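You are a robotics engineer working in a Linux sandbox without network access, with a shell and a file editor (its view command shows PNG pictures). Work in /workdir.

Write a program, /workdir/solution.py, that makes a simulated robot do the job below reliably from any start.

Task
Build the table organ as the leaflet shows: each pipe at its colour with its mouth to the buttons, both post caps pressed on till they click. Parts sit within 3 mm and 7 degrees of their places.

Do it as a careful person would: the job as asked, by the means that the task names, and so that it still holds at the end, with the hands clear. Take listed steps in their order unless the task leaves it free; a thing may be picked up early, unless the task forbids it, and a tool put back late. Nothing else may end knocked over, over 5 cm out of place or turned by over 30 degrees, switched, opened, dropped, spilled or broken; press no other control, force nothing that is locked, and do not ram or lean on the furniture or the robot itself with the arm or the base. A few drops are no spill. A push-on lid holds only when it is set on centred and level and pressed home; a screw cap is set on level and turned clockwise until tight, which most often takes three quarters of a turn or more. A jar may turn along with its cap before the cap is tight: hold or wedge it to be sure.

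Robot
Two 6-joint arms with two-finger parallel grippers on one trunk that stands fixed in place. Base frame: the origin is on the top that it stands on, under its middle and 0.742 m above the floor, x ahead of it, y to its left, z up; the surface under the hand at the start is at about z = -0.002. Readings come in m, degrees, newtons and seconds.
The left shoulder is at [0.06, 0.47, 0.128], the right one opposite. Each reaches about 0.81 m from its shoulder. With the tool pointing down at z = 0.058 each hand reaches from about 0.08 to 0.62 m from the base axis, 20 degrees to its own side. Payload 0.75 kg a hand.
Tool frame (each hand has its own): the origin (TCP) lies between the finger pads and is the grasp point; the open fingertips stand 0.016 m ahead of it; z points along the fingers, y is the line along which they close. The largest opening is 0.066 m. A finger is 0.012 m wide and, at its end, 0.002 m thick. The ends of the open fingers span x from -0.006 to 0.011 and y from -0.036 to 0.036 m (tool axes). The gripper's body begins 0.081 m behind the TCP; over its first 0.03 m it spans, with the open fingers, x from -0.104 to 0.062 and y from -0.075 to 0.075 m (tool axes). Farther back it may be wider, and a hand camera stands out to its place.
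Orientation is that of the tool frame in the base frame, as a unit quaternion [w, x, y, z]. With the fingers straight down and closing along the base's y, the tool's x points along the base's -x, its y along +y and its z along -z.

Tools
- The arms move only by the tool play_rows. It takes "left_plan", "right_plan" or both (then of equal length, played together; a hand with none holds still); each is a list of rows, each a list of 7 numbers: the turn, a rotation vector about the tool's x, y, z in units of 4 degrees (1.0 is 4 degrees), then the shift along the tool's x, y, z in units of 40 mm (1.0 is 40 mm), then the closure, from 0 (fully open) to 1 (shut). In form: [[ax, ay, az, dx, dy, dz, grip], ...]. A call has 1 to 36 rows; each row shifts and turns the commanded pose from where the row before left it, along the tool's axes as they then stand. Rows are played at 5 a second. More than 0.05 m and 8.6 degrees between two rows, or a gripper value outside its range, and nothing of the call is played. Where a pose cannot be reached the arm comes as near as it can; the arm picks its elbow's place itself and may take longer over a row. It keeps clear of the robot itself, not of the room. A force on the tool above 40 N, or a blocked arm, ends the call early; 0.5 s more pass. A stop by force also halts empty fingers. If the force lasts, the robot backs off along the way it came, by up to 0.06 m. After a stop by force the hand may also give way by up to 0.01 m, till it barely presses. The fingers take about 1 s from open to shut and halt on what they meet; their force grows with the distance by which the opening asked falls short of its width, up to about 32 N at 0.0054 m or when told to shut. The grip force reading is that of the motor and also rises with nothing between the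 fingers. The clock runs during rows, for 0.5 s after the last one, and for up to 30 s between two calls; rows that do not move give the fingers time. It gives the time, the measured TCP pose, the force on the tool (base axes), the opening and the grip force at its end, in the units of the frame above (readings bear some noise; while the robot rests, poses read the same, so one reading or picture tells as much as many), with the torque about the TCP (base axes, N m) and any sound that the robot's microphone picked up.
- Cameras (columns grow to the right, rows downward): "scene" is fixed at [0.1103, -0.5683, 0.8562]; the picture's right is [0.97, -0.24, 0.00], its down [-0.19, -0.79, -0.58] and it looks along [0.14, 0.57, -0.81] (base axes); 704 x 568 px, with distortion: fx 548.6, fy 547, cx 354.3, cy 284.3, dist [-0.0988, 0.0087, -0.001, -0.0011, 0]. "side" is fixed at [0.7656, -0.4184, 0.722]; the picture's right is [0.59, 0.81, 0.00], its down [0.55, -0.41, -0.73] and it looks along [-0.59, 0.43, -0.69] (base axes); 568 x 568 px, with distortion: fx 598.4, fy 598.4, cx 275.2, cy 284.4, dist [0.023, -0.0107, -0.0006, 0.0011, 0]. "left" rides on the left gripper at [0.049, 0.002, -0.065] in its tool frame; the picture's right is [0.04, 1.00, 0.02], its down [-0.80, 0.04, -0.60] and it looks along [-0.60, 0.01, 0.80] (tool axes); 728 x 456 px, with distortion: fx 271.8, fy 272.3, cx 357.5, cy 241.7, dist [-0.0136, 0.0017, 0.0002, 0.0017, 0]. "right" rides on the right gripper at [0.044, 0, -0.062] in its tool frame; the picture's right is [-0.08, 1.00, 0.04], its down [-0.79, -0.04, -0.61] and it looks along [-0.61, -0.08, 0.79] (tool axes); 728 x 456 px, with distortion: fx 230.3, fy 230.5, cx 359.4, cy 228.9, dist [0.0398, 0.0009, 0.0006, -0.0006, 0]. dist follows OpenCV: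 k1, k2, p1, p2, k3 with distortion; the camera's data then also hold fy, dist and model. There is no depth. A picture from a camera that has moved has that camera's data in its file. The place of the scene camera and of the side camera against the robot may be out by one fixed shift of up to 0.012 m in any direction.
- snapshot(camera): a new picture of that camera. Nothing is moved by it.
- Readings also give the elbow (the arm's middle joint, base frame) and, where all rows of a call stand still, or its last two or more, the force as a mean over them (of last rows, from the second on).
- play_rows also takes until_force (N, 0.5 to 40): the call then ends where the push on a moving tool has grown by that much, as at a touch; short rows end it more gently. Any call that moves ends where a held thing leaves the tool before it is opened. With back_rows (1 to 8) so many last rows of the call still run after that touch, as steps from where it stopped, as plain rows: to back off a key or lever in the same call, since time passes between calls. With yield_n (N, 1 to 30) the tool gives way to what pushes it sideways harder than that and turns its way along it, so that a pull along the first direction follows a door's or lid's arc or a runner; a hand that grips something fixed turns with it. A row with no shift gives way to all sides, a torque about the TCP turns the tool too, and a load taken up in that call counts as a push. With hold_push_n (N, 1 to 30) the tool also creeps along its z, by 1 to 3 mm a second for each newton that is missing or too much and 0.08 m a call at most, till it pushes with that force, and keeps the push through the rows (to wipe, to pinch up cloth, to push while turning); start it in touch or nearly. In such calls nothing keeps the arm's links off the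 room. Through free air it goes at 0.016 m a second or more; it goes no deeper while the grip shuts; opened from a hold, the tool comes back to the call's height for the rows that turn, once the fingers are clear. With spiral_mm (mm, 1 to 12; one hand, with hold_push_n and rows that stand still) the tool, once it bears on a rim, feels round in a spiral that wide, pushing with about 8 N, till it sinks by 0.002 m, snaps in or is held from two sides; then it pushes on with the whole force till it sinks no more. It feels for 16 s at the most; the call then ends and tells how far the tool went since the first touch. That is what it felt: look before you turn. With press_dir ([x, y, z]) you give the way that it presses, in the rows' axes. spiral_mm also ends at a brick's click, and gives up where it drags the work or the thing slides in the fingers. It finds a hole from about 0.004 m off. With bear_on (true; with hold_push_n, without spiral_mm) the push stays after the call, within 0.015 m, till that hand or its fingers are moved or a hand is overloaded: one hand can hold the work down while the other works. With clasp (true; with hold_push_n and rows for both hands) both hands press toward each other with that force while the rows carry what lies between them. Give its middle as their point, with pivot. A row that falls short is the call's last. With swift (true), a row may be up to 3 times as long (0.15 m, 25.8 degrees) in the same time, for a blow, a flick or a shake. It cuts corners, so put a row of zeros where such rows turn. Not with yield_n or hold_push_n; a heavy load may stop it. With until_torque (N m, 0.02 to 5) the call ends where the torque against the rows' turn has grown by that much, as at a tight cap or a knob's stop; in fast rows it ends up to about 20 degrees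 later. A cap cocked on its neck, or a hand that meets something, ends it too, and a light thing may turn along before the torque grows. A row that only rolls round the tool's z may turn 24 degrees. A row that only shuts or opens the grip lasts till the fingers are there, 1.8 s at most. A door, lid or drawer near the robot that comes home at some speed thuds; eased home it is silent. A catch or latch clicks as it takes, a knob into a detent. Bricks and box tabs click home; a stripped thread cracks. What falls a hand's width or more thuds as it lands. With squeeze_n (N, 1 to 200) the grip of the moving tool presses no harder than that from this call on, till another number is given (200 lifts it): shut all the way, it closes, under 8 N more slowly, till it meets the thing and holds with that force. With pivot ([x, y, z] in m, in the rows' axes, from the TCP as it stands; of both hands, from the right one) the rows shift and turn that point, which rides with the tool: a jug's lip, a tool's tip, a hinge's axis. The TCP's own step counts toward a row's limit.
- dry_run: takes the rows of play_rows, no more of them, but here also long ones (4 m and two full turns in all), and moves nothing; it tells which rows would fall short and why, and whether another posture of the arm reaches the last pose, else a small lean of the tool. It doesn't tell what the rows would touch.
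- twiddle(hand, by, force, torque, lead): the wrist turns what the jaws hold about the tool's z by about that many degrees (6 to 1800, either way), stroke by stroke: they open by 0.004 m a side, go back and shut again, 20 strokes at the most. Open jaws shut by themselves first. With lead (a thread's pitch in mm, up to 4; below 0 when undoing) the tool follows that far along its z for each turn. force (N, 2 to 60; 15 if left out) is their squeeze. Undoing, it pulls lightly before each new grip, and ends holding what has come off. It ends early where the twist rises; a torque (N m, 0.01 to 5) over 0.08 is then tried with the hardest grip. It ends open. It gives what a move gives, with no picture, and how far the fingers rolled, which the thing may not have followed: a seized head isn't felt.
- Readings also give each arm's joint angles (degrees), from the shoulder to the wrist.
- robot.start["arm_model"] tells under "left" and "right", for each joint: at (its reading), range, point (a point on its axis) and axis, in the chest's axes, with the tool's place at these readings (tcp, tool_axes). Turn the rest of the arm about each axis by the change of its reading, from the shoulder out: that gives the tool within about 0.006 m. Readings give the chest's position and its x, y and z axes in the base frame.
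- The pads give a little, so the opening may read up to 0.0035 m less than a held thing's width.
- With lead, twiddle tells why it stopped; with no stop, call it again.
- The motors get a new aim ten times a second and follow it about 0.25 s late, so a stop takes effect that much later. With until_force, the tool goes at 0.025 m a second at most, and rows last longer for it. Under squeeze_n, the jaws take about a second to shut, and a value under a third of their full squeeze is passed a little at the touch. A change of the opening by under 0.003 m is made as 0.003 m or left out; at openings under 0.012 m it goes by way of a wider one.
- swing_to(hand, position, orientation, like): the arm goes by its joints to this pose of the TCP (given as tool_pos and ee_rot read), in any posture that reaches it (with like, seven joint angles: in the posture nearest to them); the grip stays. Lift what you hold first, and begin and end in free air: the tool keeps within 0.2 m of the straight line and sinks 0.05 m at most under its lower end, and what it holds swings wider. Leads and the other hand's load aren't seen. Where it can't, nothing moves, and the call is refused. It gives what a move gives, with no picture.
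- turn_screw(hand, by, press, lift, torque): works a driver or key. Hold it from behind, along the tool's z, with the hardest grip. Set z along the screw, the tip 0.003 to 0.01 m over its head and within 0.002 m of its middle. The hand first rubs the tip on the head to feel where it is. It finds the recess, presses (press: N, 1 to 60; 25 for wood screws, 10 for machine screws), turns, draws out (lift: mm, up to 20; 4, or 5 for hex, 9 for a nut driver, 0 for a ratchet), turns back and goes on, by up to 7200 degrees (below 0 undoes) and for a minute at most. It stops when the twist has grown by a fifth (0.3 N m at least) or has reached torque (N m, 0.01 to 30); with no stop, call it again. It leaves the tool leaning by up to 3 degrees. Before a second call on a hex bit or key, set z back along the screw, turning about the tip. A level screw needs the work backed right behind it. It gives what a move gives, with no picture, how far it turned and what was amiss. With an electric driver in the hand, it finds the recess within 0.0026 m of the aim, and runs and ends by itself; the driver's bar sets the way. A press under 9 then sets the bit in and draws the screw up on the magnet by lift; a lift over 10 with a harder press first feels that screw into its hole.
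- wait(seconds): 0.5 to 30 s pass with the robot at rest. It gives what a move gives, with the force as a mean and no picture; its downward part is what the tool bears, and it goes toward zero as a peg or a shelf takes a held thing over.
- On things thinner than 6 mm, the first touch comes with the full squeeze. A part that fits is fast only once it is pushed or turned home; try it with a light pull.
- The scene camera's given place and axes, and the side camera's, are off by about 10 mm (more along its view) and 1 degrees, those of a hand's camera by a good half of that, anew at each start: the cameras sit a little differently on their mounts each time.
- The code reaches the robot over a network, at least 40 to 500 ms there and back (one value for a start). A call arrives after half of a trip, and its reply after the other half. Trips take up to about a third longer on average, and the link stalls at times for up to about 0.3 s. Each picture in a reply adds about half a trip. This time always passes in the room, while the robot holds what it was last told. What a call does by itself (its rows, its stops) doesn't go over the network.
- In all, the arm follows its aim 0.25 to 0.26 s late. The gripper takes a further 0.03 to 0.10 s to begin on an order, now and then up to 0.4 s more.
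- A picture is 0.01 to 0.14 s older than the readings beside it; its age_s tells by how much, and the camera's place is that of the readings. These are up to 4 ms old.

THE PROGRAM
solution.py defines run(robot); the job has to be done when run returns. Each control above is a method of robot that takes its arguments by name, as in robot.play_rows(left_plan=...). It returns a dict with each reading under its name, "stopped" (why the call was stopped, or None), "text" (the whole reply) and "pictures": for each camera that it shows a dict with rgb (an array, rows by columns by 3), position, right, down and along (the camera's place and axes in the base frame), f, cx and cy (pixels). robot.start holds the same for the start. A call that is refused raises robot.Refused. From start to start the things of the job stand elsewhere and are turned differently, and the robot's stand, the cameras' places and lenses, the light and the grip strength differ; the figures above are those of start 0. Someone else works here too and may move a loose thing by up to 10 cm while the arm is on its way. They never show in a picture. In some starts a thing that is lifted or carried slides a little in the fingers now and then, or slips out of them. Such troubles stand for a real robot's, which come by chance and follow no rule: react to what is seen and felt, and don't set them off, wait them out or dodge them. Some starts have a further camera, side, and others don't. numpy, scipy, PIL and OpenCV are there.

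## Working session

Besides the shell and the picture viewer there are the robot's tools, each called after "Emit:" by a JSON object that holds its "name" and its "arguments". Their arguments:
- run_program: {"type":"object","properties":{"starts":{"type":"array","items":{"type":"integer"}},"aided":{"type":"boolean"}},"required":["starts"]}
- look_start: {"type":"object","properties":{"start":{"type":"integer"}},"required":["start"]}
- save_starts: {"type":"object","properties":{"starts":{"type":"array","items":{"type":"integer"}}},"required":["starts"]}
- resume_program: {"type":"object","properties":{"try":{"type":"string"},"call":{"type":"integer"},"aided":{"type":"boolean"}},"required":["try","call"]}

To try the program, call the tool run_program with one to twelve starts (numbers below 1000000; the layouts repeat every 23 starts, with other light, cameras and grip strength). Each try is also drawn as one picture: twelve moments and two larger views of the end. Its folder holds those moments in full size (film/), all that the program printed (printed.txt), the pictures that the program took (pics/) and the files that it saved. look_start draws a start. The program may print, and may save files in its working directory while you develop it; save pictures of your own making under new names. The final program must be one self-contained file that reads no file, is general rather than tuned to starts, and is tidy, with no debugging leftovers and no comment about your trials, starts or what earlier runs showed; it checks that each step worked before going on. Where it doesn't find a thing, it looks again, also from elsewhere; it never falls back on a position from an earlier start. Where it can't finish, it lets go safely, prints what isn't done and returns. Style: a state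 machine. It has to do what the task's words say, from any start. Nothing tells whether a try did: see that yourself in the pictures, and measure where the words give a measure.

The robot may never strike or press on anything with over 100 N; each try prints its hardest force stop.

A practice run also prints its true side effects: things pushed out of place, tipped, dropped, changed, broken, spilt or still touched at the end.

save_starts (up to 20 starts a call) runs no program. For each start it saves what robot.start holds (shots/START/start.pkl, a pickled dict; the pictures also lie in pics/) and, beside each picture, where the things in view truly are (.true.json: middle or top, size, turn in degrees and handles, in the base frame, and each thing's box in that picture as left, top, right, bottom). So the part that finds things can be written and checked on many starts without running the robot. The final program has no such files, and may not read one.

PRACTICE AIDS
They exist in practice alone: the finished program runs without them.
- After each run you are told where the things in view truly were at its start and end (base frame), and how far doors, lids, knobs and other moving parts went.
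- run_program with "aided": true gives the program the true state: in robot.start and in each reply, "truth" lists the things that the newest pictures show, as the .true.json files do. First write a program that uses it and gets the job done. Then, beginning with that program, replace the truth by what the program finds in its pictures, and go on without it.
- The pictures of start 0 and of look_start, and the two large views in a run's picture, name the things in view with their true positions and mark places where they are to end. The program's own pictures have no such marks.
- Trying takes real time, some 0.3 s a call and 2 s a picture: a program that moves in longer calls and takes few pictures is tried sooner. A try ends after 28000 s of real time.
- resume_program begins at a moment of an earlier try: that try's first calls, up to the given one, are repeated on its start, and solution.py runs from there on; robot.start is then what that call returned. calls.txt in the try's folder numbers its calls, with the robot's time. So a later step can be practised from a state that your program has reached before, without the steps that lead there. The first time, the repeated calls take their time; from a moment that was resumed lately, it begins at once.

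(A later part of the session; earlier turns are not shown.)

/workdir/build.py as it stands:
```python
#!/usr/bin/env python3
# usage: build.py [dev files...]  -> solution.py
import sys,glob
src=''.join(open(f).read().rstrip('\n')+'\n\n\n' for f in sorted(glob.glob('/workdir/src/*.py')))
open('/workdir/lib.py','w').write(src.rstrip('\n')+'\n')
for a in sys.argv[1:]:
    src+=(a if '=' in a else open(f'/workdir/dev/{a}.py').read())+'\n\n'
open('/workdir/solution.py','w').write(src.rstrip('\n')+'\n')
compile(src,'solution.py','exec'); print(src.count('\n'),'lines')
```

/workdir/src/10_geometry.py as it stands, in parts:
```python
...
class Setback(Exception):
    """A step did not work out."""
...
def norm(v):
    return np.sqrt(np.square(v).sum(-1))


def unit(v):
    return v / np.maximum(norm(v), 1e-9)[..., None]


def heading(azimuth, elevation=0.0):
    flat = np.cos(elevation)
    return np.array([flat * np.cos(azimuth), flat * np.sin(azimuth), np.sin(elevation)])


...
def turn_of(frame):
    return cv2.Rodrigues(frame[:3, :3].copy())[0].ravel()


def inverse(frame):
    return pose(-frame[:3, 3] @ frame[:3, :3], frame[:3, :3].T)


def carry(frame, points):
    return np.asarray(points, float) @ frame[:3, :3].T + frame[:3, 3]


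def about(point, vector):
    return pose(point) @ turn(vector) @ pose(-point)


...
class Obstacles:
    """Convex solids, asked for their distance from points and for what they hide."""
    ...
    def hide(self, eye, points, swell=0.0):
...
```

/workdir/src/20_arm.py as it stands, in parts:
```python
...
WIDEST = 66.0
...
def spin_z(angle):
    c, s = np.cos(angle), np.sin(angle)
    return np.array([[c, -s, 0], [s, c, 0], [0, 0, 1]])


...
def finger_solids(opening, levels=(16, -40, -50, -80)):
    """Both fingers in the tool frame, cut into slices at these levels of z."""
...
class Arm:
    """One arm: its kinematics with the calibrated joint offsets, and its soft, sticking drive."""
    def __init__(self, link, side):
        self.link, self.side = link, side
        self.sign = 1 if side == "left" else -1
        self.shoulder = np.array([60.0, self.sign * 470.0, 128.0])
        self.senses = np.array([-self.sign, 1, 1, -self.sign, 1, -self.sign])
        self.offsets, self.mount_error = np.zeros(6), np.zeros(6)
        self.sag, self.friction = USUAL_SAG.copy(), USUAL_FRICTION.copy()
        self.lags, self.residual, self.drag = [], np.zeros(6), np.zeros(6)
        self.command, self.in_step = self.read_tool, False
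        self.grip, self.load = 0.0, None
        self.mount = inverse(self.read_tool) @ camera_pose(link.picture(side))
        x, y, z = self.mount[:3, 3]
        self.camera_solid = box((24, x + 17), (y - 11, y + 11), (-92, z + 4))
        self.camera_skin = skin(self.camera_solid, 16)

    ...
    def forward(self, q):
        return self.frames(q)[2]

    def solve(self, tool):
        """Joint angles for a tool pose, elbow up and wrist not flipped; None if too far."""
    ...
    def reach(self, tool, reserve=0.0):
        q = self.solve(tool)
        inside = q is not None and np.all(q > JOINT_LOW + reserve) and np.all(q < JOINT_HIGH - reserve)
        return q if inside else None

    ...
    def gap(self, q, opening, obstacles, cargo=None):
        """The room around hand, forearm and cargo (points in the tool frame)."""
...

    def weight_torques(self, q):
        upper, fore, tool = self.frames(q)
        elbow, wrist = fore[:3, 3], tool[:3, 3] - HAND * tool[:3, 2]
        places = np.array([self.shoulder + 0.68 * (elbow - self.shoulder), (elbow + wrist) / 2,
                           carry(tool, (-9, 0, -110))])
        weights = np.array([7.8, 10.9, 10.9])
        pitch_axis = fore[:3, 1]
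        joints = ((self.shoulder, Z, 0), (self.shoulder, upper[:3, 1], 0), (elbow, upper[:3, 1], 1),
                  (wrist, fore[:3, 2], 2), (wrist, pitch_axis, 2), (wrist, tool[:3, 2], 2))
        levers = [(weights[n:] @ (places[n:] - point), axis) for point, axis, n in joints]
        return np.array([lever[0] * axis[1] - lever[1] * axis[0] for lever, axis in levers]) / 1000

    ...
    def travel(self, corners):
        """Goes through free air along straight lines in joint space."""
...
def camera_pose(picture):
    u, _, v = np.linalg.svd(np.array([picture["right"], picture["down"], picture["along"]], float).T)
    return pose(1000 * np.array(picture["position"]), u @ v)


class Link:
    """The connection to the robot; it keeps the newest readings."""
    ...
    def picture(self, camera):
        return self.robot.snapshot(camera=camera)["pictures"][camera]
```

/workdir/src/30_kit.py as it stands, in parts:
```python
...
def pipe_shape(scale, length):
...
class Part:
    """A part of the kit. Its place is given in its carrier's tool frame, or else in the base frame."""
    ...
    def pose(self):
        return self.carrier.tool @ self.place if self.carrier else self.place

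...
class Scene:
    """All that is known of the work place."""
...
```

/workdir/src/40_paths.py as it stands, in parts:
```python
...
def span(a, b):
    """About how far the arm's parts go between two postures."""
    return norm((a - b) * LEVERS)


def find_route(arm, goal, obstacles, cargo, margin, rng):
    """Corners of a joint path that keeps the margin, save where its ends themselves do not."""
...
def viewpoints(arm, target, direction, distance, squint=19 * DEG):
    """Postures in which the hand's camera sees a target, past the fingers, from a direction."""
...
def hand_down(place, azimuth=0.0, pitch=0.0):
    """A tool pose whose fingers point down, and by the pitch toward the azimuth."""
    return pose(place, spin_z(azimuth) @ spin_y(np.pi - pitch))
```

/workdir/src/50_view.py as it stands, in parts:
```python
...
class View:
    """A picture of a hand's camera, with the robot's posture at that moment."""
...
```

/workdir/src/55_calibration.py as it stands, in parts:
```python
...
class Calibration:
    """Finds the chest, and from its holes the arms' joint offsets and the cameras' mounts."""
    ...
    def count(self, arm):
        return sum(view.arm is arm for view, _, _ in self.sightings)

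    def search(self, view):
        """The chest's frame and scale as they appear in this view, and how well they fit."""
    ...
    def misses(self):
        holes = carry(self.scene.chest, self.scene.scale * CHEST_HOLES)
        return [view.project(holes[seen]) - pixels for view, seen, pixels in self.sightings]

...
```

```bash
cd /workdir/src && python3 - <<'E'
s=open('20_arm.py').read()
s=s.replace("""        self.mount = inverse(self.read_tool) @ camera_pose(link.picture(side))
""","""        picture = link.picture(side)
        self.mount = inverse(self.read_tool) @ camera_pose(picture)
        edges = np.array([(15, 15), np.array(picture["rgb"].shape[1::-1]) - 15])
        self.field = (edges - (picture["cx"], picture["cy"])) / picture["f"]
""")
s=s.replace("""    def weight_torques(self, q):""","""    def share_seen(self, q, points, obstacles):
        \"\"\"The share of these points that the hand's camera would see in a posture.\"\"\"
        tool = self.forward(q)
        camera = tool @ self.mount @ self.mount_fix
        local = carry(inverse(camera), points)
        flat = local[:, :2] / np.maximum(local[:, 2:], 1)
        fingers = Obstacles(carry(tool, finger_solids(self.opening)))
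        hidden = obstacles.hide(camera[:3, 3], points, -0.5) | fingers.hide(camera[:3, 3], points, 2)
        return np.mean(np.all((flat > self.field[0]) & (flat < self.field[1]), 1) & ~hidden)

    def weight_torques(self, q):""")
open('20_arm.py','w').write(s)
E
cat > 70_crew.py <<'E'
# ---------------------------------------------------------------- moving and looking

class Crew:
    """Both arms at work in the scene."""

    def __init__(self, robot):
        self.link = Link(robot)
        self.arms = [Arm(self.link, side) for side in ("left", "right")]
        self.scene = Scene(self.arms)
        self.calibration = Calibration(self.scene)
        self.rng = np.random.default_rng(0)

    def margin(self, arm):
        return 20 if self.calibration.count(arm) >= 6 else 50

    def go(self, arm, goal):
        """Takes an arm to a posture; an idle other arm makes way."""
        cargo = carry(arm.load.place, arm.load.shape.skin) if arm.load else None
        other = self.scene.other(arm)
        if not other.load and arm.gap(goal, arm.opening, Obstacles(other.solids()), cargo) < 12:
            self.park(other)
        for last_try in (bool(other.load), True):
            route = find_route(arm, goal, self.scene.obstacles(arm), cargo, self.margin(arm), self.rng)
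            if route:
                return arm.travel(route)
            if not last_try:
                self.park(other)
        raise Setback(f"no free way for the {arm.side} arm")

    def park(self, arm):
        goal = arm.solve(hand_down((270, arm.sign * 340, 260), -arm.sign * 45 * DEG, 15 * DEG))
        if span(goal, arm.joints) > 40:
            cargo = carry(arm.load.place, arm.load.shape.skin) if arm.load else None
            route = find_route(arm, goal, self.scene.obstacles(arm), cargo, self.margin(arm), self.rng)
            if not route:
                raise Setback(f"no free way back for the {arm.side} arm")
            arm.travel(route)

    def snap(self, arm):
        return View(arm, self.link.picture(arm.side), self.arms)

    def look(self, arm, points, choices, avoid=(), without=(), enough=0.9):
        """Takes a picture of these points from the best of the choices: (cost, direction, distance)."""
        points = np.reshape(points, (-1, 3))
        other, now = self.scene.other(arm), arm.joints
        solids = self.scene.solids([arm.load, *without]) + (other.solids() if other.load else [])
        kept_off = [solid for part in without if part.place is not None for solid in carry(part.pose, part.shape.solids)]
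        screens, obstacles = Obstacles(solids), Obstacles([*solids, *kept_off, *avoid])
        options = [(cost + span(q, now) / 500, q) for cost, direction, distance in choices
                   for q in viewpoints(arm, points.mean(0), direction, distance)]
        best, least = None, np.inf
        for cost, q in sorted(options, key=lambda option: option[0]):
            if cost >= least:
                break
            if arm.gap(q, arm.opening, obstacles) > 14:
                share = arm.share_seen(q, points, screens)
                cost += 6 * max(0.0, 1 - share / enough)
                if share > 0 and cost < least:
                    best, least = q, cost
        if best is None:
            raise Setback(f"the {arm.side} camera cannot be brought to see it")
        self.go(arm, best)
        return self.snap(arm)

    def find_chest(self, arm):
        """Looks down from several places until the chest is recognised."""
        for x, y, pitch in ((300, 55, 10), (270, 40, 3), (330, 90, 14), (260, -30, 14), (300, 170, 10), (220, 30, 0)):
            place = hand_down((x, arm.sign * y, 255), 0, pitch * DEG)
            goal = arm.reach(about(place[:3, 3], -arm.sign * (12 if y > 0 else 25) * DEG * X) @ place)
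            if goal is not None:
                self.go(arm, goal)
                if self.calibration.add(self.snap(arm)):
                    return True
        return False

    def study_chest(self, arm, count, distances):
        """Looks at the chest in postures as different as can be."""
        scene = self.scene
        obstacles, holes = scene.obstacles(arm), carry(scene.chest, scene.scale * CHEST_HOLES + Z)
        options = [q for azimuth, elevation, distance, y in
                   itertools.product(range(0, 360, 45), (42, 60, 80), distances, (-40, 40))
                   for q in viewpoints(arm, scene.at(-35, y, 0), heading(azimuth * DEG, elevation * DEG), distance)]
        options, weights = np.array(options), np.array([2.5, 1.5, 1.5, 1, 1, 0.7])
        known = [view.read_joints for view, _, _ in self.calibration.sightings if view.arm is arm] or [arm.joints]
        novelty, chosen = norm((options[:, None] - known) * weights).min(1), []
        while len(chosen) < count and novelty.max() > 0:
            q = options[novelty.argmax()]
            novelty[novelty.argmax()] = 0
            if arm.gap(q, WIDEST, obstacles) > self.margin(arm) + 5 and arm.share_seen(q, holes, obstacles) > 0.7:
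                chosen.append(q)
                novelty = np.minimum(novelty, norm((options - q) * weights))
        while chosen:
            self.go(arm, chosen.pop(int(np.argmin(span(np.array(chosen), arm.joints)))))
            self.calibration.add(self.snap(arm))
E
cd ../dev; cat > d1.py <<'E'
_add=Calibration.add
def add(s,view):
    t=time.process_time(); sc=s.search(view); ok=_add(s,view)
    log('cal',view.arm.side,ok,sc[0],sc[2],sc[1][:3,3],*((len(s.sightings[-1][1]),np.median(np.abs(s.misses()[-1])),s.scene.chest[:3,3],s.scene.scale*100,view.arm.offsets/DEG) if ok else ()))
    return ok
Calibration.add=add
def main(robot):
    c=Crew(robot); sc=c.scene
    for arm in c.arms:
        c.park(sc.other(arm)); c.find_chest(arm); c.study_chest(arm,5,(220,270)); c.study_chest(arm,7,(140,190))
        log('sag',arm.sag/DEG,'fr',arm.friction/DEG,'mount',arm.mount_error[:3],arm.mount_error[3:]/DEG)
    log(c.calibration.order)
    for t in robot.start['truth']:
        n=t['name'].split()[0]; kind='pipe' if n in PIPES else 'rack' if 'rack' in t['name'] else 'button'
        p=Part(kind,n,pipe_shape(sc.scale,PIPES[n][0]) if kind=='pipe' else globals()[kind+'_shape'](sc.scale))
        p.place=pose(1e3*np.array(t['centre']),spin_z((t['yaw']+90)*DEG))@pose(-p.shape.middle); sc.parts.append(p)
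    yaw=turn_of(sc.chest)[2]
    for arm in c.arms[::-1]:
        c.park(sc.other(arm)); s=arm.sign
        for (x,y,z),az,el,d in (((-160,0,-30),90,75,260),((-150,310,-40),90,85,280),((-50,300,-20),180,75,280),((34,290,80),180,65,200),((0,240,40),90,85,270),((-20,380,0),90,80,290),((34,290,0),180,35,200)):
            pts=[sc.at(x+a,s*y+b,z) for a in (-25,0,25) for b in (-130,-65,0,65,130)]
            try: c.look(arm,pts,[(abs(e)/20,heading(yaw+s*az*DEG,(el+e)*DEG),d) for e in (0,-10,-20)]); log('survey',arm.side,arm.joints/DEG)
            except Setback as e: log(e)
E
cat > mock.py <<'E'
import sys,pickle,json,runpy,os,cv2,numpy as np
def load(run):
    f=open(f'/workdir/runs/{run}/calls.pkl','rb'); out=[]
    try:
        while 1: out.append(pickle.load(f))
    except Exception: return out
def decode(r):
    if r.get('pictures'): r=dict(r,pictures={k:dict(p,rgb=cv2.imdecode(np.frombuffer(p['png'],np.uint8),1)) for k,p in r['pictures'].items()})
    return r
class End(BaseException): pass
class Replay:
    class Refused(Exception): pass
    def __init__(s,run): s.L=load(run); s.start=decode(s.L[0][2]); s.i=0
    def __getattr__(s,name):
        def call(**k):
            s.i+=1
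            if s.i>=len(s.L) or s.L[s.i][0]!=name: raise End(s.i,name)
            r=s.L[s.i][2]
            if isinstance(r,str): raise s.Refused(r)
            return decode(r)
        return call
E
cd /workdir; python3 build.py rec d1; cat > tmp/t.py <<'E'
import sys; sys.path[:0]=['/workdir','/workdir/dev']
from solution import *
import solution; solution.log=lambda *a: print(*a)
np.set_printoptions(precision=2,suppress=True,linewidth=200)
d=pickle.load(open('/workdir/runs/006_start2/log.pkl','rb'))
class R:
    class Refused(Exception): pass
    start=d['start']
    def snapshot(s,camera): return s.start
c=Crew(R()); n=Counter()
for e in d['log']:
    if 'left_tool_pos' in e['r']: c.link.state=e['r']
    if e.get('cam') in ('left','right'):
        n[e['cam']]+=1
        if n[e['cam']]%3==1 and n[e['cam']]<24: c.calibration.add(View(c.arms[e['cam']=='right'],e['r']['pictures'][e['cam']],c.arms))
print(c.calibration.order)
# kinematic dry run
def call(control,**k):
    for a in c.arms:
        if a.side+'_plan' in k or k.get('hand')==a.side:
            q=a.solve(a.command); v=turn_of(a.command); h=norm(v)/2
            c.link.state=dict(c.link.state,**{a.side+'_tool_pos':a.command[:3,3]/1e3,a.side+'_ee_rot':np.r_[np.cos(h),np.sin(h)*unit(v)],a.side+'_joint angles':np.insert(q/DEG*a.senses,2,0)})
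            if control=='play_rows': print(len(k[a.side+'_plan']),q/DEG,'%.1f'%time.process_time())
c.link.call=call; c.calibration.add=lambda v:True
for a in c.arms: a.command=a.read_tool
c.park(c.arms[1]); a=c.arms[0]; c.find_chest(a); c.study_chest(a,5,(220,270)); c.look(a,c.scene.at(34,290,80),[(0,heading(3,1),200)])
E
cd tmp; time python3 t.py
```

```text
1029 lines
cal left False 0.58691883 0.9600000000000001 [375.     4.79  45.  ]
cal left False 0.58600783 0.9600000000000001 [376.65   5.07  45.  ]
cal left False 0.5257736 0.9600000000000001 [380.63   6.04  45.  ]
cal left True 0.5151872 0.9600000000000001 [379.87   7.92  45.  ] 14 0.06062160571522668 [378.7    5.48  46.2 ] 96.25207432902575 [-0.14  0.08 -0.02 -0.34 -0.14  0.12]
cal left True 0.8973102 0.9625207432902575 [376.38   6.91  46.2 ] 13 0.034197229985238664 [379.53   4.23  43.92] 97.03634769010324 [-0.14  0.38 -0.58 -0.18  0.13 -0.25]
cal left True 0.77448785 0.9703634769010324 [379.06   6.12  43.92] 11 0.029444525476492345 [377.65   6.56  46.21] 95.98482960915692 [-0.14 -0.08 -0.28  0.07  0.17  0.19]
cal left True 0.83676285 0.9598482960915692 [376.22   4.25  46.21] 15 0.08222786856438802 [377.43   5.77  47.19] 95.87763180864532 [-0.14 -0.13 -0.22  0.1   0.16  0.22]
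cal left True 0.8896872 0.9587763180864532 [377.43   5.77  47.19] 16 0.07286765902061632 [377.19   6.49  48.22] 95.98957144619892 [-0.14 -0.26 -0.12  0.13  0.21  0.06]
cal right False 0.107728876 0.9598957144619893 [312.09 -30.14  48.22]
cal right False 0.16566904 1.0750832001974282 [401.89  79.5   48.22]
cal right True 0.43815038 0.9598957144619893 [364.48  30.86  48.22] 6 0.07975426231163851 [368.66   0.66  47.95] 95.99359178784628 [ 0.5  -0.17  0.64 -4.11  3.52  1.7 ]
cal right True 0.4681887 0.9599359178784629 [372.41   1.48  47.95] 7 0.064332479360111 [364.04  -2.33  47.95] 95.98610739526083 [ 1.11 -0.33  0.75 -3.99  4.09  2.78]
cal right True 0.8013653 0.9598610739526083 [367.8   -1.55  47.95] 16 0.10350570092091971 [369.6    1.12  47.75] 96.16149034151744 [ 0.58  0.92 -0.92 -3.46  4.58  1.33]
cal right True 0.74477035 0.9616149034151743 [367.72   0.7   47.75] 13 0.19387333979839383 [369.99   1.35  47.22] 96.18740609160427 [ 0.45  0.18 -0.13 -3.38  3.96  0.99]
cal right True 0.6025288 0.9618740609160428 [371.87   1.78  47.22] 10 0.1638229981524404 [370.96   2.03  47.22] 96.23906706992204 [ 0.45  0.43 -0.13 -3.5   3.67  0.84]
cal right True 0.53318465 0.9623906706992205 [370.96   2.03  47.22] 7 0.18063411289236342 [370.35   1.59  46.88] 96.1421933974111 [ 0.53  0.36 -0.07 -3.53  3.75  0.91]
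['red', 'orange', 'yellow', 'green', 'teal', 'blue', 'purple', 'white']
10 [ 27.44 -30.33 113.58   8.    78.53 -17.92] 77.5
11 [-60.63  13.86  66.83   3.22  82.47 -62.17] 77.5
15 [ -44.92    4.02   89.17  -21.75   66.13 -130.81] 77.6
12 [ -80.32    5.31  109.16   45.14   49.97 -158.55] 77.6
36 [-89.74  -9.71 140.8   90.37  48.86  33.31] 77.7
4 [-89.74  -9.71 140.8   90.37  48.86  33.31] 77.7
36 [-50.34 -20.56 136.78 -44.15  20.26 -51.99] 77.7
3 [-50.34 -20.56 136.78 -44.15  20.26 -51.99] 77.7
34 [-53.5    0.02 104.67 -13.42  33.69 159.83] 77.7
19 [-67.87 -14.63 114.02  37.49  84.33  19.01] 77.7
real	1m17.078s
user	1m9.821s
sys	0m8.008s
```

```bash
cd /workdir && python3 - <<'E'
s=open('dev/d1.py').read()
s=s.replace("""    t=time.process_time(); sc=s.search(view); ok=_add(s,view)
""","""    sc=Calibration.search(s,view); s.search=lambda v:sc; ok=_add(s,view)
""")
open('dev/d1.py','w').write(s)
E
python3 build.py rec d1
```

```text
1029 lines
```

Emit:
{"name": "run_program", "arguments": {"starts": [0,2,3,6,8,9,15,19], "aided": true}}

```text
start 0: the program ran to its end; ended at 170 s after 74 calls; force stops 1, the hardest at 49 N; side effects: the hand isn't clear of organ pipe red; picture: runs/011_start0/film.png
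truly, at the start (base frame, m): pipe rack middle [0.191, -0.02, 0.017], turned 97.0 degrees; red tipped pipe middle [0.405, -0.258, 0.093], turned 1.0 degrees; organ button middle [0.257, 0.171, 0.023], turned 63.0 degrees; orange tipped pipe middle [0.353, 0.232, 0.085], turned -168.0 degrees; organ button middle [0.293, 0.224, 0.023], turned 120.0 degrees; yellow tipped pipe middle [0.41, -0.309, 0.078], turned -168.0 degrees; organ button middle [0.267, 0.297, 0.023], turned 39.0 degrees; green tipped pipe middle [0.359, 0.181, 0.074], turned 96.0 degrees; organ button middle [0.216, 0.301, 0.023], turned 67.0 degrees; teal tipped pipe middle [0.415, -0.359, 0.068], turned 96.0 degrees; organ button middle [0.323, -0.183, 0.023], turned 158.0 degrees; blue tipped pipe middle [0.343, 0.334, 0.063], turned 96.0 degrees; organ button middle [0.28, -0.235, 0.023], turned -154.0 degrees; purple tipped pipe middle [0.348, 0.283, 0.058], turned 0.0 degrees; organ button middle [0.283, -0.329, 0.023], turned -65.0 degrees; white tipped pipe middle [0.393, -0.178, 0.055], turned 92.0 degrees
truly, at the end (base frame, m): pipe rack middle [0.191, -0.02, 0.017], turned 97.0 degrees; red tipped pipe middle [0.404, -0.258, 0.093], turned 2.0 degrees; organ button middle [0.257, 0.171, 0.023], turned 63.0 degrees; orange tipped pipe middle [0.353, 0.232, 0.085], turned -168.0 degrees; organ button middle [0.293, 0.224, 0.023], turned 120.0 degrees; yellow tipped pipe middle [0.41, -0.309, 0.078], turned -168.0 degrees; organ button middle [0.267, 0.297, 0.023], turned 39.0 degrees; green tipped pipe middle [0.359, 0.181, 0.074], turned 96.0 degrees; organ button middle [0.216, 0.301, 0.023], turned 67.0 degrees; teal tipped pipe middle [0.415, -0.359, 0.068], turned 96.0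 degrees; organ button middle [0.323, -0.183, 0.023], turned 158.0 degrees; blue tipped pipe middle [0.343, 0.334, 0.063], turned 96.0 degrees; organ button middle [0.28, -0.235, 0.023], turned -154.0 degrees; purple tipped pipe middle [0.348, 0.283, 0.058], turned 0.0 degrees; organ button middle [0.283, -0.329, 0.023], turned -65.0 degrees; white tipped pipe middle [0.393, -0.178, 0.055], turned 92.0 degrees
on.py", line 346, in play
    raise Setback(f"the {self.side} arm was stopped: {stopped}")
<run_path>.Setback: the right arm was stopped: stopped in row 18 (right hand): the force on the tool passed its limit at 49 N (the readings are from after the stop); the commanded pose is now the measured one

start 2: the program ran to its end; ended at 289 s after 136 calls; force stops 0; side effects: none; picture: runs/011_start2/film.png
truly, at the start (base frame, m): pipe rack middle [0.222, -0.031, 0.014], turned 103.0 degrees; red tipped pipe middle [0.467, -0.234, 0.093], turned 103.0 degrees; organ button middle [0.281, 0.217, 0.02], turned -175.0 degrees; orange tipped pipe middle [0.325, 0.364, 0.084], turned 17.0 degrees; organ button middle [0.247, 0.236, 0.02], turned -141.0 degrees; yellow tipped pipe middle [0.337, 0.312, 0.077], turned 10.0 degrees; organ button middle [0.235, 0.288, 0.02], turned -70.0 degrees; green tipped pipe middle [0.362, 0.21, 0.073], turned 109.0 degrees; organ button middle [0.223, 0.339, 0.02], turned -77.0 degrees; teal tipped pipe middle [0.455, -0.183, 0.067], turned -72.0 degrees; organ button middle [0.422, -0.176, 0.02], turned 15.0 degrees; blue tipped pipe middle [0.492, -0.337, 0.061], turned -173.0 degrees; organ button middle [0.405, -0.224, 0.02], turned -154.0 degrees; purple tipped pipe middle [0.48, -0.285,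 0.056], turned 14.0 degrees; organ button middle [0.429, -0.278, 0.02], turned 155.0 degrees; white tipped pipe middle [0.35, 0.261, 0.053], turned -73.0 degrees
truly, at the end (base frame, m): pipe rack middle [0.222, -0.031, 0.014], turned 103.0 degrees; red tipped pipe middle [0.46, -0.239, 0.092], turned 104.0 degrees; organ button middle [0.281, 0.217, 0.02], turned -175.0 degrees; orange tipped pipe middle [0.325, 0.364, 0.084], turned 17.0 degrees; organ button middle [0.247, 0.236, 0.02], turned -141.0 degrees; yellow tipped pipe middle [0.337, 0.312, 0.077], turned 10.0 degrees; organ button middle [0.235, 0.288, 0.02], turned -70.0 degrees; green tipped pipe middle [0.362, 0.21, 0.073], turned 109.0 degrees; organ button middle [0.223, 0.339, 0.02], turned -77.0 degrees; teal tipped pipe middle [0.455, -0.183, 0.067], turned -72.0 degrees; organ button middle [0.422, -0.176, 0.02], turned 15.0 degrees; blue tipped pipe middle [0.492, -0.337, 0.061], turned -173.0 degrees; organ button middle [0.405, -0.224, 0.02], turned -154.0 degrees; purple tipped pipe middle [0.48, -0.285, 0.056], turned 14.0 degrees; organ button middle [0.429, -0.278, 0.02], turned 155.0 degrees; white tipped pipe middle [0.35, 0.261, 0.053], turned -73.0 degrees

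start 3: the program ran to its end; ended at 278 s after 137 calls; force stops 0; side effects: none; picture: runs/011_start3/film.png
truly, at the start (base frame, m): pipe rack middle [0.256, -0.052, 0.01], turned 98.0 degrees; red tipped pipe middle [0.411, 0.294, 0.088], turned 0.0 degrees; organ button middle [0.317, 0.179, 0.016], turned -28.0 degrees; orange tipped pipe middle [0.406, 0.347, 0.08], turned 96.0 degrees; organ button middle [0.377, 0.2, 0.016], turned 41.0 degrees; yellow tipped pipe middle [0.416, 0.242, 0.073], turned 96.0 degrees; organ button middle [0.275, 0.241, 0.016], turned -133.0 degrees; green tipped pipe middle [0.473, -0.315, 0.069], turned -169.0 degrees; organ button middle [0.37, 0.363, 0.016], turned -87.0 degrees; teal tipped pipe middle [0.478, -0.367, 0.062], turned -169.0 degrees; organ button middle [0.38, -0.207, 0.016], turned 111.0 degrees; blue tipped pipe middle [0.468, -0.263, 0.057], turned -78.0 degrees; organ button middle [0.398, -0.286, 0.016], turned 85.0 degrees; purple tipped pipe middle [0.462, -0.21, 0.052], turned -87.0 degrees; organ button middle [0.368, -0.326, 0.016], turned 109.0 degrees; white tipped pipe middle [0.422, 0.19, 0.049], turned 3.0 degrees
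truly, at the end (base frame, m): pipe rack middle [0.256, -0.052, 0.01], turned 98.0 degrees; red tipped pipe middle [0.411, 0.294, 0.088], turned 0.0 degrees; organ button middle [0.317, 0.179, 0.016], turned -28.0 degrees; orange tipped pipe middle [0.406, 0.347, 0.08], turned 96.0 degrees; organ button middle [0.377, 0.2, 0.016], turned 41.0 degrees; yellow tipped pipe middle [0.416, 0.242, 0.073], turned 96.0 degrees; organ button middle [0.275, 0.241, 0.016], turned -133.0 degrees; green tipped pipe middle [0.473, -0.315, 0.069], turned -169.0 degrees; organ button middle [0.37, 0.363, 0.016], turned -87.0 degrees; teal tipped pipe middle [0.478, -0.367, 0.062], turned -169.0 degrees; organ button middle [0.38, -0.207, 0.016], turned 111.0 degrees; blue tipped pipe middle [0.468, -0.263, 0.057], turned -78.0 degrees; organ button middle [0.398, -0.286, 0.016], turned 85.0 degrees; purple tipped pipe middle [0.462, -0.21, 0.052], turned -87.0 degrees; organ button middle [0.368, -0.326, 0.016], turned 109.0 degrees; white tipped pipe middle [0.422, 0.19, 0.049], turned 3.0 degrees

start 6: the program ran to its end; ended at 273 s after 132 calls; force stops 0; side effects: none; picture: runs/011_start6/film.png
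truly, at the start (base frame, m): pipe rack middle [0.277, 0.08, 0.017], turned 96.0 degrees; red tipped pipe middle [0.431, 0.381, 0.096], turned 95.0 degrees; organ button middle [0.406, 0.249, 0.023], turned -105.0 degrees; orange tipped pipe middle [0.441, 0.276, 0.087], turned -177.0 degrees; organ button middle [0.314, 0.305, 0.023], turned -159.0 degrees; yellow tipped pipe middle [0.489, -0.233, 0.08], turned 95.0 degrees; organ button middle [0.282, 0.327, 0.023], turned -177.0 degrees; green tipped pipe middle [0.427, 0.434, 0.076], turned 101.0 degrees; organ button middle [0.343, 0.455, 0.023], turned 149.0 degrees; teal tipped pipe middle [0.484, -0.18, 0.069], turned -177.0 degrees; organ button middle [0.416, -0.108, 0.023], turned -50.0 degrees; blue tipped pipe middle [0.436, 0.329, 0.064], turned 95.0 degrees; organ button middle [0.347, -0.209, 0.023], turned 179.0 degrees; purple tipped pipe middle [0.494, -0.286, 0.059], turned 101.0 degrees; organ button middle [0.402, -0.237, 0.023], turned 101.0 degrees; white tipped pipe middle [0.479, -0.127, 0.056], turned 95.0 degrees
truly, at the end (base frame, m): pipe rack middle [0.277, 0.08, 0.017], turned 96.0 degrees; red tipped pipe middle [0.431, 0.381, 0.096], turned 95.0 degrees; organ button middle [0.406, 0.249, 0.023], turned -105.0 degrees; orange tipped pipe middle [0.441, 0.276, 0.087], turned -177.0 degrees; organ button middle [0.314, 0.305, 0.023], turned -159.0 degrees; yellow tipped pipe middle [0.489, -0.233, 0.08], turned 95.0 degrees; organ button middle [0.282, 0.327, 0.023], turned -177.0 degrees; green tipped pipe middle [0.427, 0.434, 0.076], turned 101.0 degrees; organ button middle [0.343, 0.455, 0.023], turned 149.0 degrees; teal tipped pipe middle [0.484, -0.18, 0.069], turned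 -177.0 degrees; organ button middle [0.416, -0.108, 0.023], turned -50.0 degrees; blue tipped pipe middle [0.436, 0.329, 0.064], turned 95.0 degrees; organ button middle [0.347, -0.209, 0.023], turned 179.0 degrees; purple tipped pipe middle [0.494, -0.286, 0.059], turned 101.0 degrees; organ button middle [0.402, -0.237, 0.023], turned 101.0 degrees; white tipped pipe middle [0.479, -0.127, 0.056], turned 95.0 degrees

start 8: the program ran to its end; ended at 263 s after 135 calls; force stops 0; side effects: none; picture: runs/011_start8/film.png
truly, at the start (base frame, m): pipe rack middle [0.258, 0.084, 0.017], turned 94.0 degrees; red tipped pipe middle [0.464, -0.156, 0.095], turned -86.0 degrees; organ button middle [0.38, 0.305, 0.023], turned 168.0 degrees; orange tipped pipe middle [0.429, 0.4, 0.086], turned -88.0 degrees; organ button middle [0.345, 0.36, 0.023], turned 28.0 degrees; yellow tipped pipe middle [0.436, 0.295, 0.079], turned 94.0 degrees; organ button middle [0.324, 0.393, 0.023], turned 2.0 degrees; green tipped pipe middle [0.426, 0.452, 0.076], turned 94.0 degrees; organ button middle [0.305, 0.515, 0.016], turned 164.0 degrees; teal tipped pipe middle [0.471, -0.26, 0.069], turned 94.0 degrees; organ button middle [0.373, -0.09, 0.023], turned -7.0 degrees; blue tipped pipe middle [0.432, 0.348, 0.064], turned 178.0 degrees; organ button middle [0.425, -0.159, 0.023], turned -154.0 degrees; purple tipped pipe middle [0.468, -0.208, 0.058], turned 94.0 degrees; organ button middle [0.332, -0.211, 0.023], turned -143.0 degrees; white tipped pipe middle [0.461, -0.103, 0.056], turned 94.0 degrees
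truly, at the end (base frame, m): pipe rack middle [0.258, 0.084, 0.017], turned 94.0 degrees; red tipped pipe middle [0.462, -0.153, 0.095], turned -86.0 degrees; organ button middle [0.38, 0.305, 0.023], turned 168.0 degrees; orange tipped pipe middle [0.429, 0.4, 0.086], turned -88.0 degrees; organ button middle [0.345, 0.36, 0.023], turned 28.0 degrees; yellow tipped pipe middle [0.436, 0.295, 0.079], turned 94.0 degrees; organ button middle [0.324, 0.393, 0.023], turned 2.0 degrees; green tipped pipe middle [0.426, 0.452, 0.076], turned 94.0 degrees; organ button middle [0.305, 0.515, 0.016], turned 164.0 degrees; teal tipped pipe middle [0.471, -0.26, 0.069], turned 94.0 degrees; organ button middle [0.373, -0.09, 0.023], turned -7.0 degrees; blue tipped pipe middle [0.432, 0.348, 0.064], turned 178.0 degrees; organ button middle [0.425, -0.159, 0.023], turned -154.0 degrees; purple tipped pipe middle [0.468, -0.208, 0.058], turned 94.0 degrees; organ button middle [0.332, -0.211, 0.023], turned -143.0 degrees; white tipped pipe middle [0.461, -0.103, 0.056], turned 94.0 degrees

start 9: the program ran to its end; ended at 271 s after 135 calls; force stops 0; side effects: none; picture: runs/011_start9/film.png
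truly, at the start (base frame, m): pipe rack middle [0.228, 0.002, 0.014], turned 92.0 degrees; red tipped pipe middle [0.42, 0.188, 0.092], turned 90.0 degrees; organ button middle [0.37, 0.226, 0.02], turned -160.0 degrees; orange tipped pipe middle [0.422, -0.267, 0.083], turned 90.0 degrees; organ button middle [0.315, 0.24, 0.02], turned -78.0 degrees; yellow tipped pipe middle [0.42, 0.293, 0.076], turned -84.0 degrees; organ button middle [0.35, 0.323, 0.02], turned 85.0 degrees; green tipped pipe middle [0.42, 0.346, 0.072], turned 90.0 degrees; organ button middle [0.468, 0.418, 0.012], turned -68.0 degrees; teal tipped pipe middle [0.422, -0.319, 0.066], turned 174.0 degrees; organ button middle [0.368, -0.236, 0.02], turned -86.0 degrees; blue tipped pipe middle [0.422, -0.214, 0.061], turned 90.0 degrees; organ button middle [0.294, -0.269, 0.02], turned -165.0 degrees; purple tipped pipe middle [0.422, -0.372, 0.055], turned -6.0 degrees; organ button middle [0.339, -0.329, 0.02], turned -130.0 degrees; white tipped pipe middle [0.42, 0.241, 0.053], turned 6.0 degrees
truly, at the end (base frame, m): pipe rack middle [0.228, 0.002, 0.014], turned 92.0 degrees; red tipped pipe middle [0.42, 0.188, 0.092], turned 90.0 degrees; organ button middle [0.37, 0.226, 0.02], turned -160.0 degrees; orange tipped pipe middle [0.422, -0.267, 0.083], turned 90.0 degrees; organ button middle [0.315, 0.24, 0.02], turned -78.0 degrees; yellow tipped pipe middle [0.42, 0.293, 0.076], turned -84.0 degrees; organ button middle [0.35, 0.323, 0.02], turned 85.0 degrees; green tipped pipe middle [0.42, 0.346, 0.072], turned 90.0 degrees; organ button middle [0.468, 0.418, 0.012], turned -68.0 degrees; teal tipped pipe middle [0.422, -0.319, 0.066], turned 174.0 degrees; organ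 button middle [0.368, -0.236, 0.02], turned -86.0 degrees; blue tipped pipe middle [0.422, -0.214, 0.061], turned 90.0 degrees; organ button middle [0.294, -0.269, 0.02], turned -165.0 degrees; purple tipped pipe middle [0.422, -0.372, 0.055], turned -6.0 degrees; organ button middle [0.339, -0.329, 0.02], turned -130.0 degrees; white tipped pipe middle [0.42, 0.241, 0.053], turned 6.0 degrees

start 15: the program ran to its end; ended at 307 s after 135 calls; force stops 0; side effects: none; picture: runs/011_start15/film.png
truly, at the start (base frame, m): pipe rack middle [0.252, -0.045, 0.011], turned 86.0 degrees; red tipped pipe middle [0.421, -0.303, 0.087], turned 1.0 degrees; organ button middle [0.369, 0.169, 0.017], turned 57.0 degrees; orange tipped pipe middle [0.415, -0.405, 0.078], turned 86.0 degrees; organ button middle [0.42, 0.214, 0.017], turned -42.0 degrees; yellow tipped pipe middle [0.451, 0.137, 0.072], turned 86.0 degrees; organ button middle [0.356, 0.246, 0.017], turned -94.0 degrees; green tipped pipe middle [0.458, 0.239, 0.068], turned 86.0 degrees; organ button middle [0.318, 0.322, 0.017], turned 37.0 degrees; teal tipped pipe middle [0.418, -0.354, 0.061], turned -2.0 degrees; organ button middle [0.349, -0.245, 0.017], turned 81.0 degrees; blue tipped pipe middle [0.454, 0.188, 0.056], turned 86.0 degrees; organ button middle [0.384, -0.286, 0.017], turned -145.0 degrees; purple tipped pipe middle [0.461, 0.29, 0.051], turned 179.0 degrees; organ button middle [0.36, -0.368, 0.017], turned 23.0 degrees; white tipped pipe middle [0.425, -0.252, 0.049], turned 2.0 degrees
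truly, at the end (base frame, m): pipe rack middle [0.252, -0.045, 0.011], turned 86.0 degrees; red tipped pipe middle [0.421, -0.303, 0.087], turned 1.0 degrees; organ button middle [0.369, 0.169, 0.017], turned 57.0 degrees; orange tipped pipe middle [0.415, -0.405, 0.078], turned 86.0 degrees; organ button middle [0.42, 0.214, 0.017], turned -42.0 degrees; yellow tipped pipe middle [0.451, 0.137, 0.072], turned 86.0 degrees; organ button middle [0.356, 0.246, 0.017], turned -94.0 degrees; green tipped pipe middle [0.458, 0.239, 0.068], turned 86.0 degrees; organ button middle [0.318, 0.322, 0.017], turned 37.0 degrees; teal tipped pipe middle [0.418, -0.354, 0.061], turned -2.0 degrees; organ button middle [0.349, -0.245, 0.017], turned 81.0 degrees; blue tipped pipe middle [0.454, 0.188, 0.056], turned 86.0 degrees; organ button middle [0.384, -0.286, 0.017], turned -145.0 degrees; purple tipped pipe middle [0.461, 0.29, 0.051], turned 179.0 degrees; organ button middle [0.36, -0.368, 0.017], turned 23.0 degrees; white tipped pipe middle [0.425, -0.252, 0.049], turned 2.0 degrees

start 19: the program ran to its end; ended at 260 s after 134 calls; force stops 0; side effects: none; picture: runs/011_start19/film.png
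truly, at the start (base frame, m): pipe rack middle [0.275, 0.018, 0.01], turned 83.0 degrees; red tipped pipe middle [0.445, -0.216, 0.087], turned 84.0 degrees; organ button middle [0.44, 0.194, 0.016], turned -29.0 degrees; orange tipped pipe middle [0.435, -0.321, 0.079], turned -90.0 degrees; organ button middle [0.413, 0.235, 0.016], turned -150.0 degrees; yellow tipped pipe middle [0.43, -0.373, 0.072], turned -90.0 degrees; organ button middle [0.344, 0.283, 0.016], turned 96.0 degrees; green tipped pipe middle [0.49, 0.233, 0.068], turned -9.0 degrees; organ button middle [0.407, 0.424, 0.008], turned -144.0 degrees; teal tipped pipe middle [0.501, 0.337, 0.061], turned 84.0 degrees; organ button middle [0.341, -0.206, 0.016], turned 76.0 degrees; blue tipped pipe middle [0.44, -0.269, 0.056], turned 88.0 degrees; organ button middle [0.383, -0.265, 0.016], turned -122.0 degrees; purple tipped pipe middle [0.485, 0.181, 0.051], turned 84.0 degrees; organ button middle [0.364, -0.316, 0.016], turned -50.0 degrees; white tipped pipe middle [0.496, 0.285, 0.048], turned 84.0 degrees
truly, at the end (base frame, m): pipe rack middle [0.275, 0.018, 0.01], turned 83.0 degrees; red tipped pipe middle [0.445, -0.216, 0.087], turned 84.0 degrees; organ button middle [0.44, 0.194, 0.016], turned -29.0 degrees; orange tipped pipe middle [0.435, -0.321, 0.079], turned -90.0 degrees; organ button middle [0.413, 0.235, 0.016], turned -150.0 degrees; yellow tipped pipe middle [0.43, -0.373, 0.072], turned -90.0 degrees; organ button middle [0.344, 0.283, 0.016], turned 96.0 degrees; green tipped pipe middle [0.49, 0.233, 0.068], turned -9.0 degrees; organ button middle [0.407, 0.424, 0.008], turned -144.0 degrees; teal tipped pipe middle [0.501, 0.337, 0.061], turned 84.0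 degrees; organ button middle [0.341, -0.206, 0.016], turned 76.0 degrees; blue tipped pipe middle [0.44, -0.269, 0.056], turned 88.0 degrees; organ button middle [0.383, -0.265, 0.016], turned -122.0 degrees; purple tipped pipe middle [0.485, 0.181, 0.051], turned 84.0 degrees; organ button middle [0.364, -0.316, 0.016], turned -50.0 degrees; white tipped pipe middle [0.496, 0.285, 0.048], turned 84.0 degrees
```

```bash
cd /workdir; cut -c1-170 runs/011_start8/log.txt | head -32; for n in 0 2 3 6 9 15 19; do echo $n $(grep -c 'cal.*False' runs/011_start$n/log.txt); grep -E "sag|red|cannot|no free" runs/011_start$n/log.txt | cut -c18-190;  grep 'cal right True' runs/011_start$n/log.txt | tail -1 | cut -c18-; done
```

```text
   4    4.5 p2   TEXT play_rows right joints allow a turn about the tool's z of: [190.0, -150.0]
   7    9.2 p2   TEXT play_rows left joints allow a turn about the tool's z of: [230.0, -110.0]
   9   10.1 p3   cal left True 0.72 0.93 [422.07  93.71  45.  ] 16 0.04 [417.99  92.46  40.81] 94.62 [-0.23 -0.15  0.03 -0.54  0.47  0.08]
  10   21.9 p3   TEXT play_rows left joints allow a turn about the tool's z of: [290.0, -50.0]
  12   22.8 p4   cal left True 0.67 0.89 [409.91 100.49  40.81] 13 0.04 [411.05  85.4   43.82] 93.90 [-0.18 -0.39 -0.11 -1.46  0.55  3.1 ]
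  13   27.6 p4   TEXT play_rows left joints allow a turn about the tool's z of: [190.0, -150.0]
  15   28.5 p5   cal left True 0.85 0.97 [417.2   79.96  43.82] 15 0.10 [408.81  88.82  48.01] 93.05 [-0.18 -0.35  0.01 -1.47  0.71  3.51]
  16   37.6 p5   TEXT play_rows left joints allow a turn about the tool's z of: [50.0, -290.0]
  17   40.3 p5   TEXT play_rows left joints allow a turn about the tool's z of: [20.0, -330.0]
  19   41.2 p6   cal left True 0.81 0.93 [412.43  90.88  48.01] 12 0.10 [411.25  89.68  49.15] 94.85 [-0.18 -0.04 -0.3  -1.46  0.64  3.54]
  20   50.4 p6   TEXT play_rows left joints allow a turn about the tool's z of: [270.0, -70.0]
  21   58.3 p6   TEXT play_rows left joints allow a turn about the tool's z of: [100.0, -240.0]
  22   61.2 p6   TEXT play_rows left joints allow a turn about the tool's z of: [20.0, -330.0]
  24   62.1 p7   cal left True 0.73 0.95 [411.25  89.68  49.15] 14 0.08 [411.64  88.88  49.17] 94.94 [-0.18 -0.13 -0.25 -1.47  0.57  3.77]
  25   67.2 p7   TEXT play_rows left joints allow a turn about the tool's z of: [80.0, -270.0]
  27   68.1 p8   cal left True 0.92 0.95 [411.64  88.88  49.17] 16 0.07 [411.6   88.91  49.2 ] 94.89 [-0.18 -0.16 -0.23 -1.47  0.56  3.74]
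  28   73.7 p8   TEXT play_rows left joints allow a turn about the tool's z of: [140.0, -210.0]
  30   74.5 p9   cal left True 0.84 0.95 [411.6   88.91  49.2 ] 16 0.06 [411.57  89.16  49.3 ] 94.99 [-0.18 -0.21 -0.17 -1.46  0.54  3.69]
  31   81.2 p9   TEXT play_rows left joints allow a turn about the tool's z of: [310.0, -30.0]
  33   82.0 p10  cal left True 0.88 0.95 [411.57  89.16  49.3 ] 16 0.08 [411.47  89.29  49.28] 94.94 [-0.18 -0.2  -0.16 -1.47  0.55  3.69]
  34   90.3 p10  TEXT play_rows left joints allow a turn about the tool's z of: [80.0, -260.0]
  35   91.6 p10  TEXT play_rows left joints allow a turn about the tool's z of: [90.0, -260.0]
  37   92.5 p11  cal left True 0.76 0.95 [411.47  89.29  49.28] 13 0.16 [411.56  89.37  48.92] 94.97 [-0.17 -0.16 -0.15 -1.46  0.53  3.65]
  38   96.0 p11  TEXT play_rows left joints allow a turn about the tool's z of: [170.0, -170.0]
  40   96.9 p12  cal left True 0.91 0.95 [411.56  89.37  48.92] 16 0.10 [411.68  89.39  48.86] 95.02 [-0.17 -0.16 -0.15 -1.45  0.51  3.64]
  41  102.7 p12  TEXT play_rows left joints allow a turn about the tool's z of: [330.0, -20.0]
  43  103.6 p13  cal left True 0.91 0.95 [411.68  89.39  48.86] 13 0.18 [411.71  89.36  48.94] 95.10 [-0.17 -0.17 -0.14 -1.46  0.51  3.68]
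  44  109.1 p13  TEXT play_rows left joints allow a turn about the tool's z of: [330.0, -10.0]
  46  109.9 p14  cal left True 0.81 0.95 [411.71  89.36  48.94] 15 0.13 [411.72  89.49  48.85] 95.04 [-0.17 -0.18 -0.12 -1.45  0.5   3.67]
  47  118.3 p14  TEXT play_rows left joints allow a turn about the tool's z of: [110.0, -230.0]
  48  121.6 p14  TEXT play_rows left joints allow a turn about the tool's z of: [40.0, -310.0]
  50  122.5 p15  cal left True 0.82 0.95 [411.72  89.49  48.85] 15 0.14 [411.71  89.51  48.82] 95.03 [-0.17 -0.17 -0.12 -1.45  0.5   3.67]
0 0
sag [0.   0.13 0.08 0.35 0.34 0.01] fr [ 0.2   0.53  0.27  0.15 -0.05  0.34] mount [ 2.33  2.48 13.88] [0.51 0.37 0.  ]
STOPPED play_rows stopped in row 18 (right hand): the force on the tool passed its limit at 49 N (the readings are from after the stop); the commanded pose is now the measur
TEXT play_rows right joints allow a turn about the tool's z of: [80.0, -270.0] | stops so far: 1, the hardest at 49 N | stopped in row 18 (right hand): the force on the tool
k: the right arm was stopped: stopped in row 18 (right hand): the force on the tool passed its limit at 49 N (the readings are from after the stop); the commanded pose is no
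cal right True 0.82 0.93 [346.64 -16.82  47.56] 11 0.06 [346.66 -16.81  47.55] 92.94 [ 0.63  0.29 -0.41 -1.57  0.92 -0.38]
2 0
sag [ 0.    0.13  0.11  0.35  0.38 -0.01] fr [0.28 0.61 0.44 0.14 0.16 0.26] mount [0.2  0.13 3.76] [-0.39 -0.02  0.07]
sag [0.   0.12 0.1  0.28 0.44 0.02] fr [0.36 0.56 0.36 0.2  0.06 0.19] mount [-1.17 -1.79 -3.05] [ 0.26 -0.05  0.23]
['red', 'orange', 'yellow', 'green', 'teal', 'blue', 'purple', 'white']
cal right True 0.62 0.96 [373.63   6.43  45.61] 11 1.44 [372.42   2.15  45.04] 96.55 [ 0.41  0.53 -0.22 -3.51  3.77  1.12]
3 0
sag [0.   0.12 0.13 0.27 0.31 0.01] fr [0.24 0.56 0.35 0.11 0.04 0.16] mount [ 1.67 -0.17 -0.1 ] [-0.04  0.09 -0.24]
sag [0.   0.12 0.12 0.39 0.36 0.  ] fr [0.35 0.61 0.45 0.03 0.12 0.29] mount [-7.69  4.38  8.17] [ 0.85 -0.18  0.37]
['red', 'orange', 'yellow', 'green', 'teal', 'blue', 'purple', 'white']
cal right True 0.85 0.96 [411.83  -8.87  39.76] 15 0.34 [411.9   -8.83  39.59] 95.61 [ 0.78  0.24  0.24 -0.36 -2.51  4.9 ]
6 0
sag [ 0.    0.12  0.12  0.34  0.37 -0.02] fr [0.38 0.59 0.52 0.23 0.08 0.17] mount [-1.01 -0.81  0.16] [-0.31 -0.15  0.14]
sag [ 0.    0.13  0.09  0.4   0.44 -0.02] fr [0.28 0.62 0.35 0.12 0.09 0.25] mount [ 2.57 -1.53 -8.52] [-0.17  0.05 -0.1 ]
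['red', 'orange', 'yellow', 'green', 'teal', 'blue', 'purple', 'white']
cal right True 0.83 0.97 [426.5   68.61  48.12] 14 0.09 [426.55  68.65  48.13] 96.53 [ 0.24 -0.12 -0.03 -1.37  1.34 -0.15]
9 0
sag [ 0.    0.12  0.12  0.29  0.3  -0.01] fr [0.27 0.53 0.45 0.14 0.06 0.2 ] mount [-0.64 -0.81  3.7 ] [0.37 0.64 0.32]
sag [ 0.    0.11  0.12  0.32  0.39 -0.03] fr [0.29 0.51 0.58 0.16 0.22 0.14] mount [ 3.88 -5.74 -7.81] [-0.06  0.26 -0.06]
['red', 'orange', 'yellow', 'green', 'teal', 'blue', 'purple', 'white']
cal right True 0.80 0.96 [387.34 -10.17  44.29] 12 0.23 [387.36 -10.17  44.3 ] 95.97 [ 0.51  0.23 -0.17  0.09 -0.48  0.43]
15 0
sag [0.   0.12 0.09 0.33 0.33 0.01] fr [0.28 0.53 0.26 0.07 0.04 0.14] mount [ 0.4  -2.02 14.02] [-0.41  0.11  0.03]
sag [ 0.    0.12  0.09  0.37  0.38 -0.  ] fr [0.25 0.59 0.31 0.21 0.08 0.39] mount [-0.73  0.84  0.51] [-0.13 -0.26 -0.18]
['red', 'orange', 'yellow', 'green', 'teal', 'blue', 'purple', 'white']
cal right True 0.87 0.93 [402.78 -55.66  39.51] 15 0.13 [402.67 -55.72  39.47] 93.06 [-0.07  0.13  0.17 -0.19  1.18  0.4 ]
19 0
sag [0.   0.11 0.12 0.33 0.4  0.01] fr [0.32 0.58 0.38 0.18 0.11 0.19] mount [ 0.79  1.21 -7.53] [-0.56 -0.2  -0.44]
sag [0.   0.08 0.12 0.47 0.31 0.  ] fr [0.28 0.29 0.23 0.18 0.02 0.31] mount [4.57 3.75 6.11] [ 0.21 -0.11 -0.47]
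['red', 'orange', 'yellow', 'green', 'teal', 'blue', 'purple', 'white']
cal right True 0.86 0.95 [441.04 -12.82  39.81] 13 0.25 [440.96 -12.87  40.01] 95.44 [ 0.33  0.33 -0.38 -0.37 -2.04 -1.83]
```

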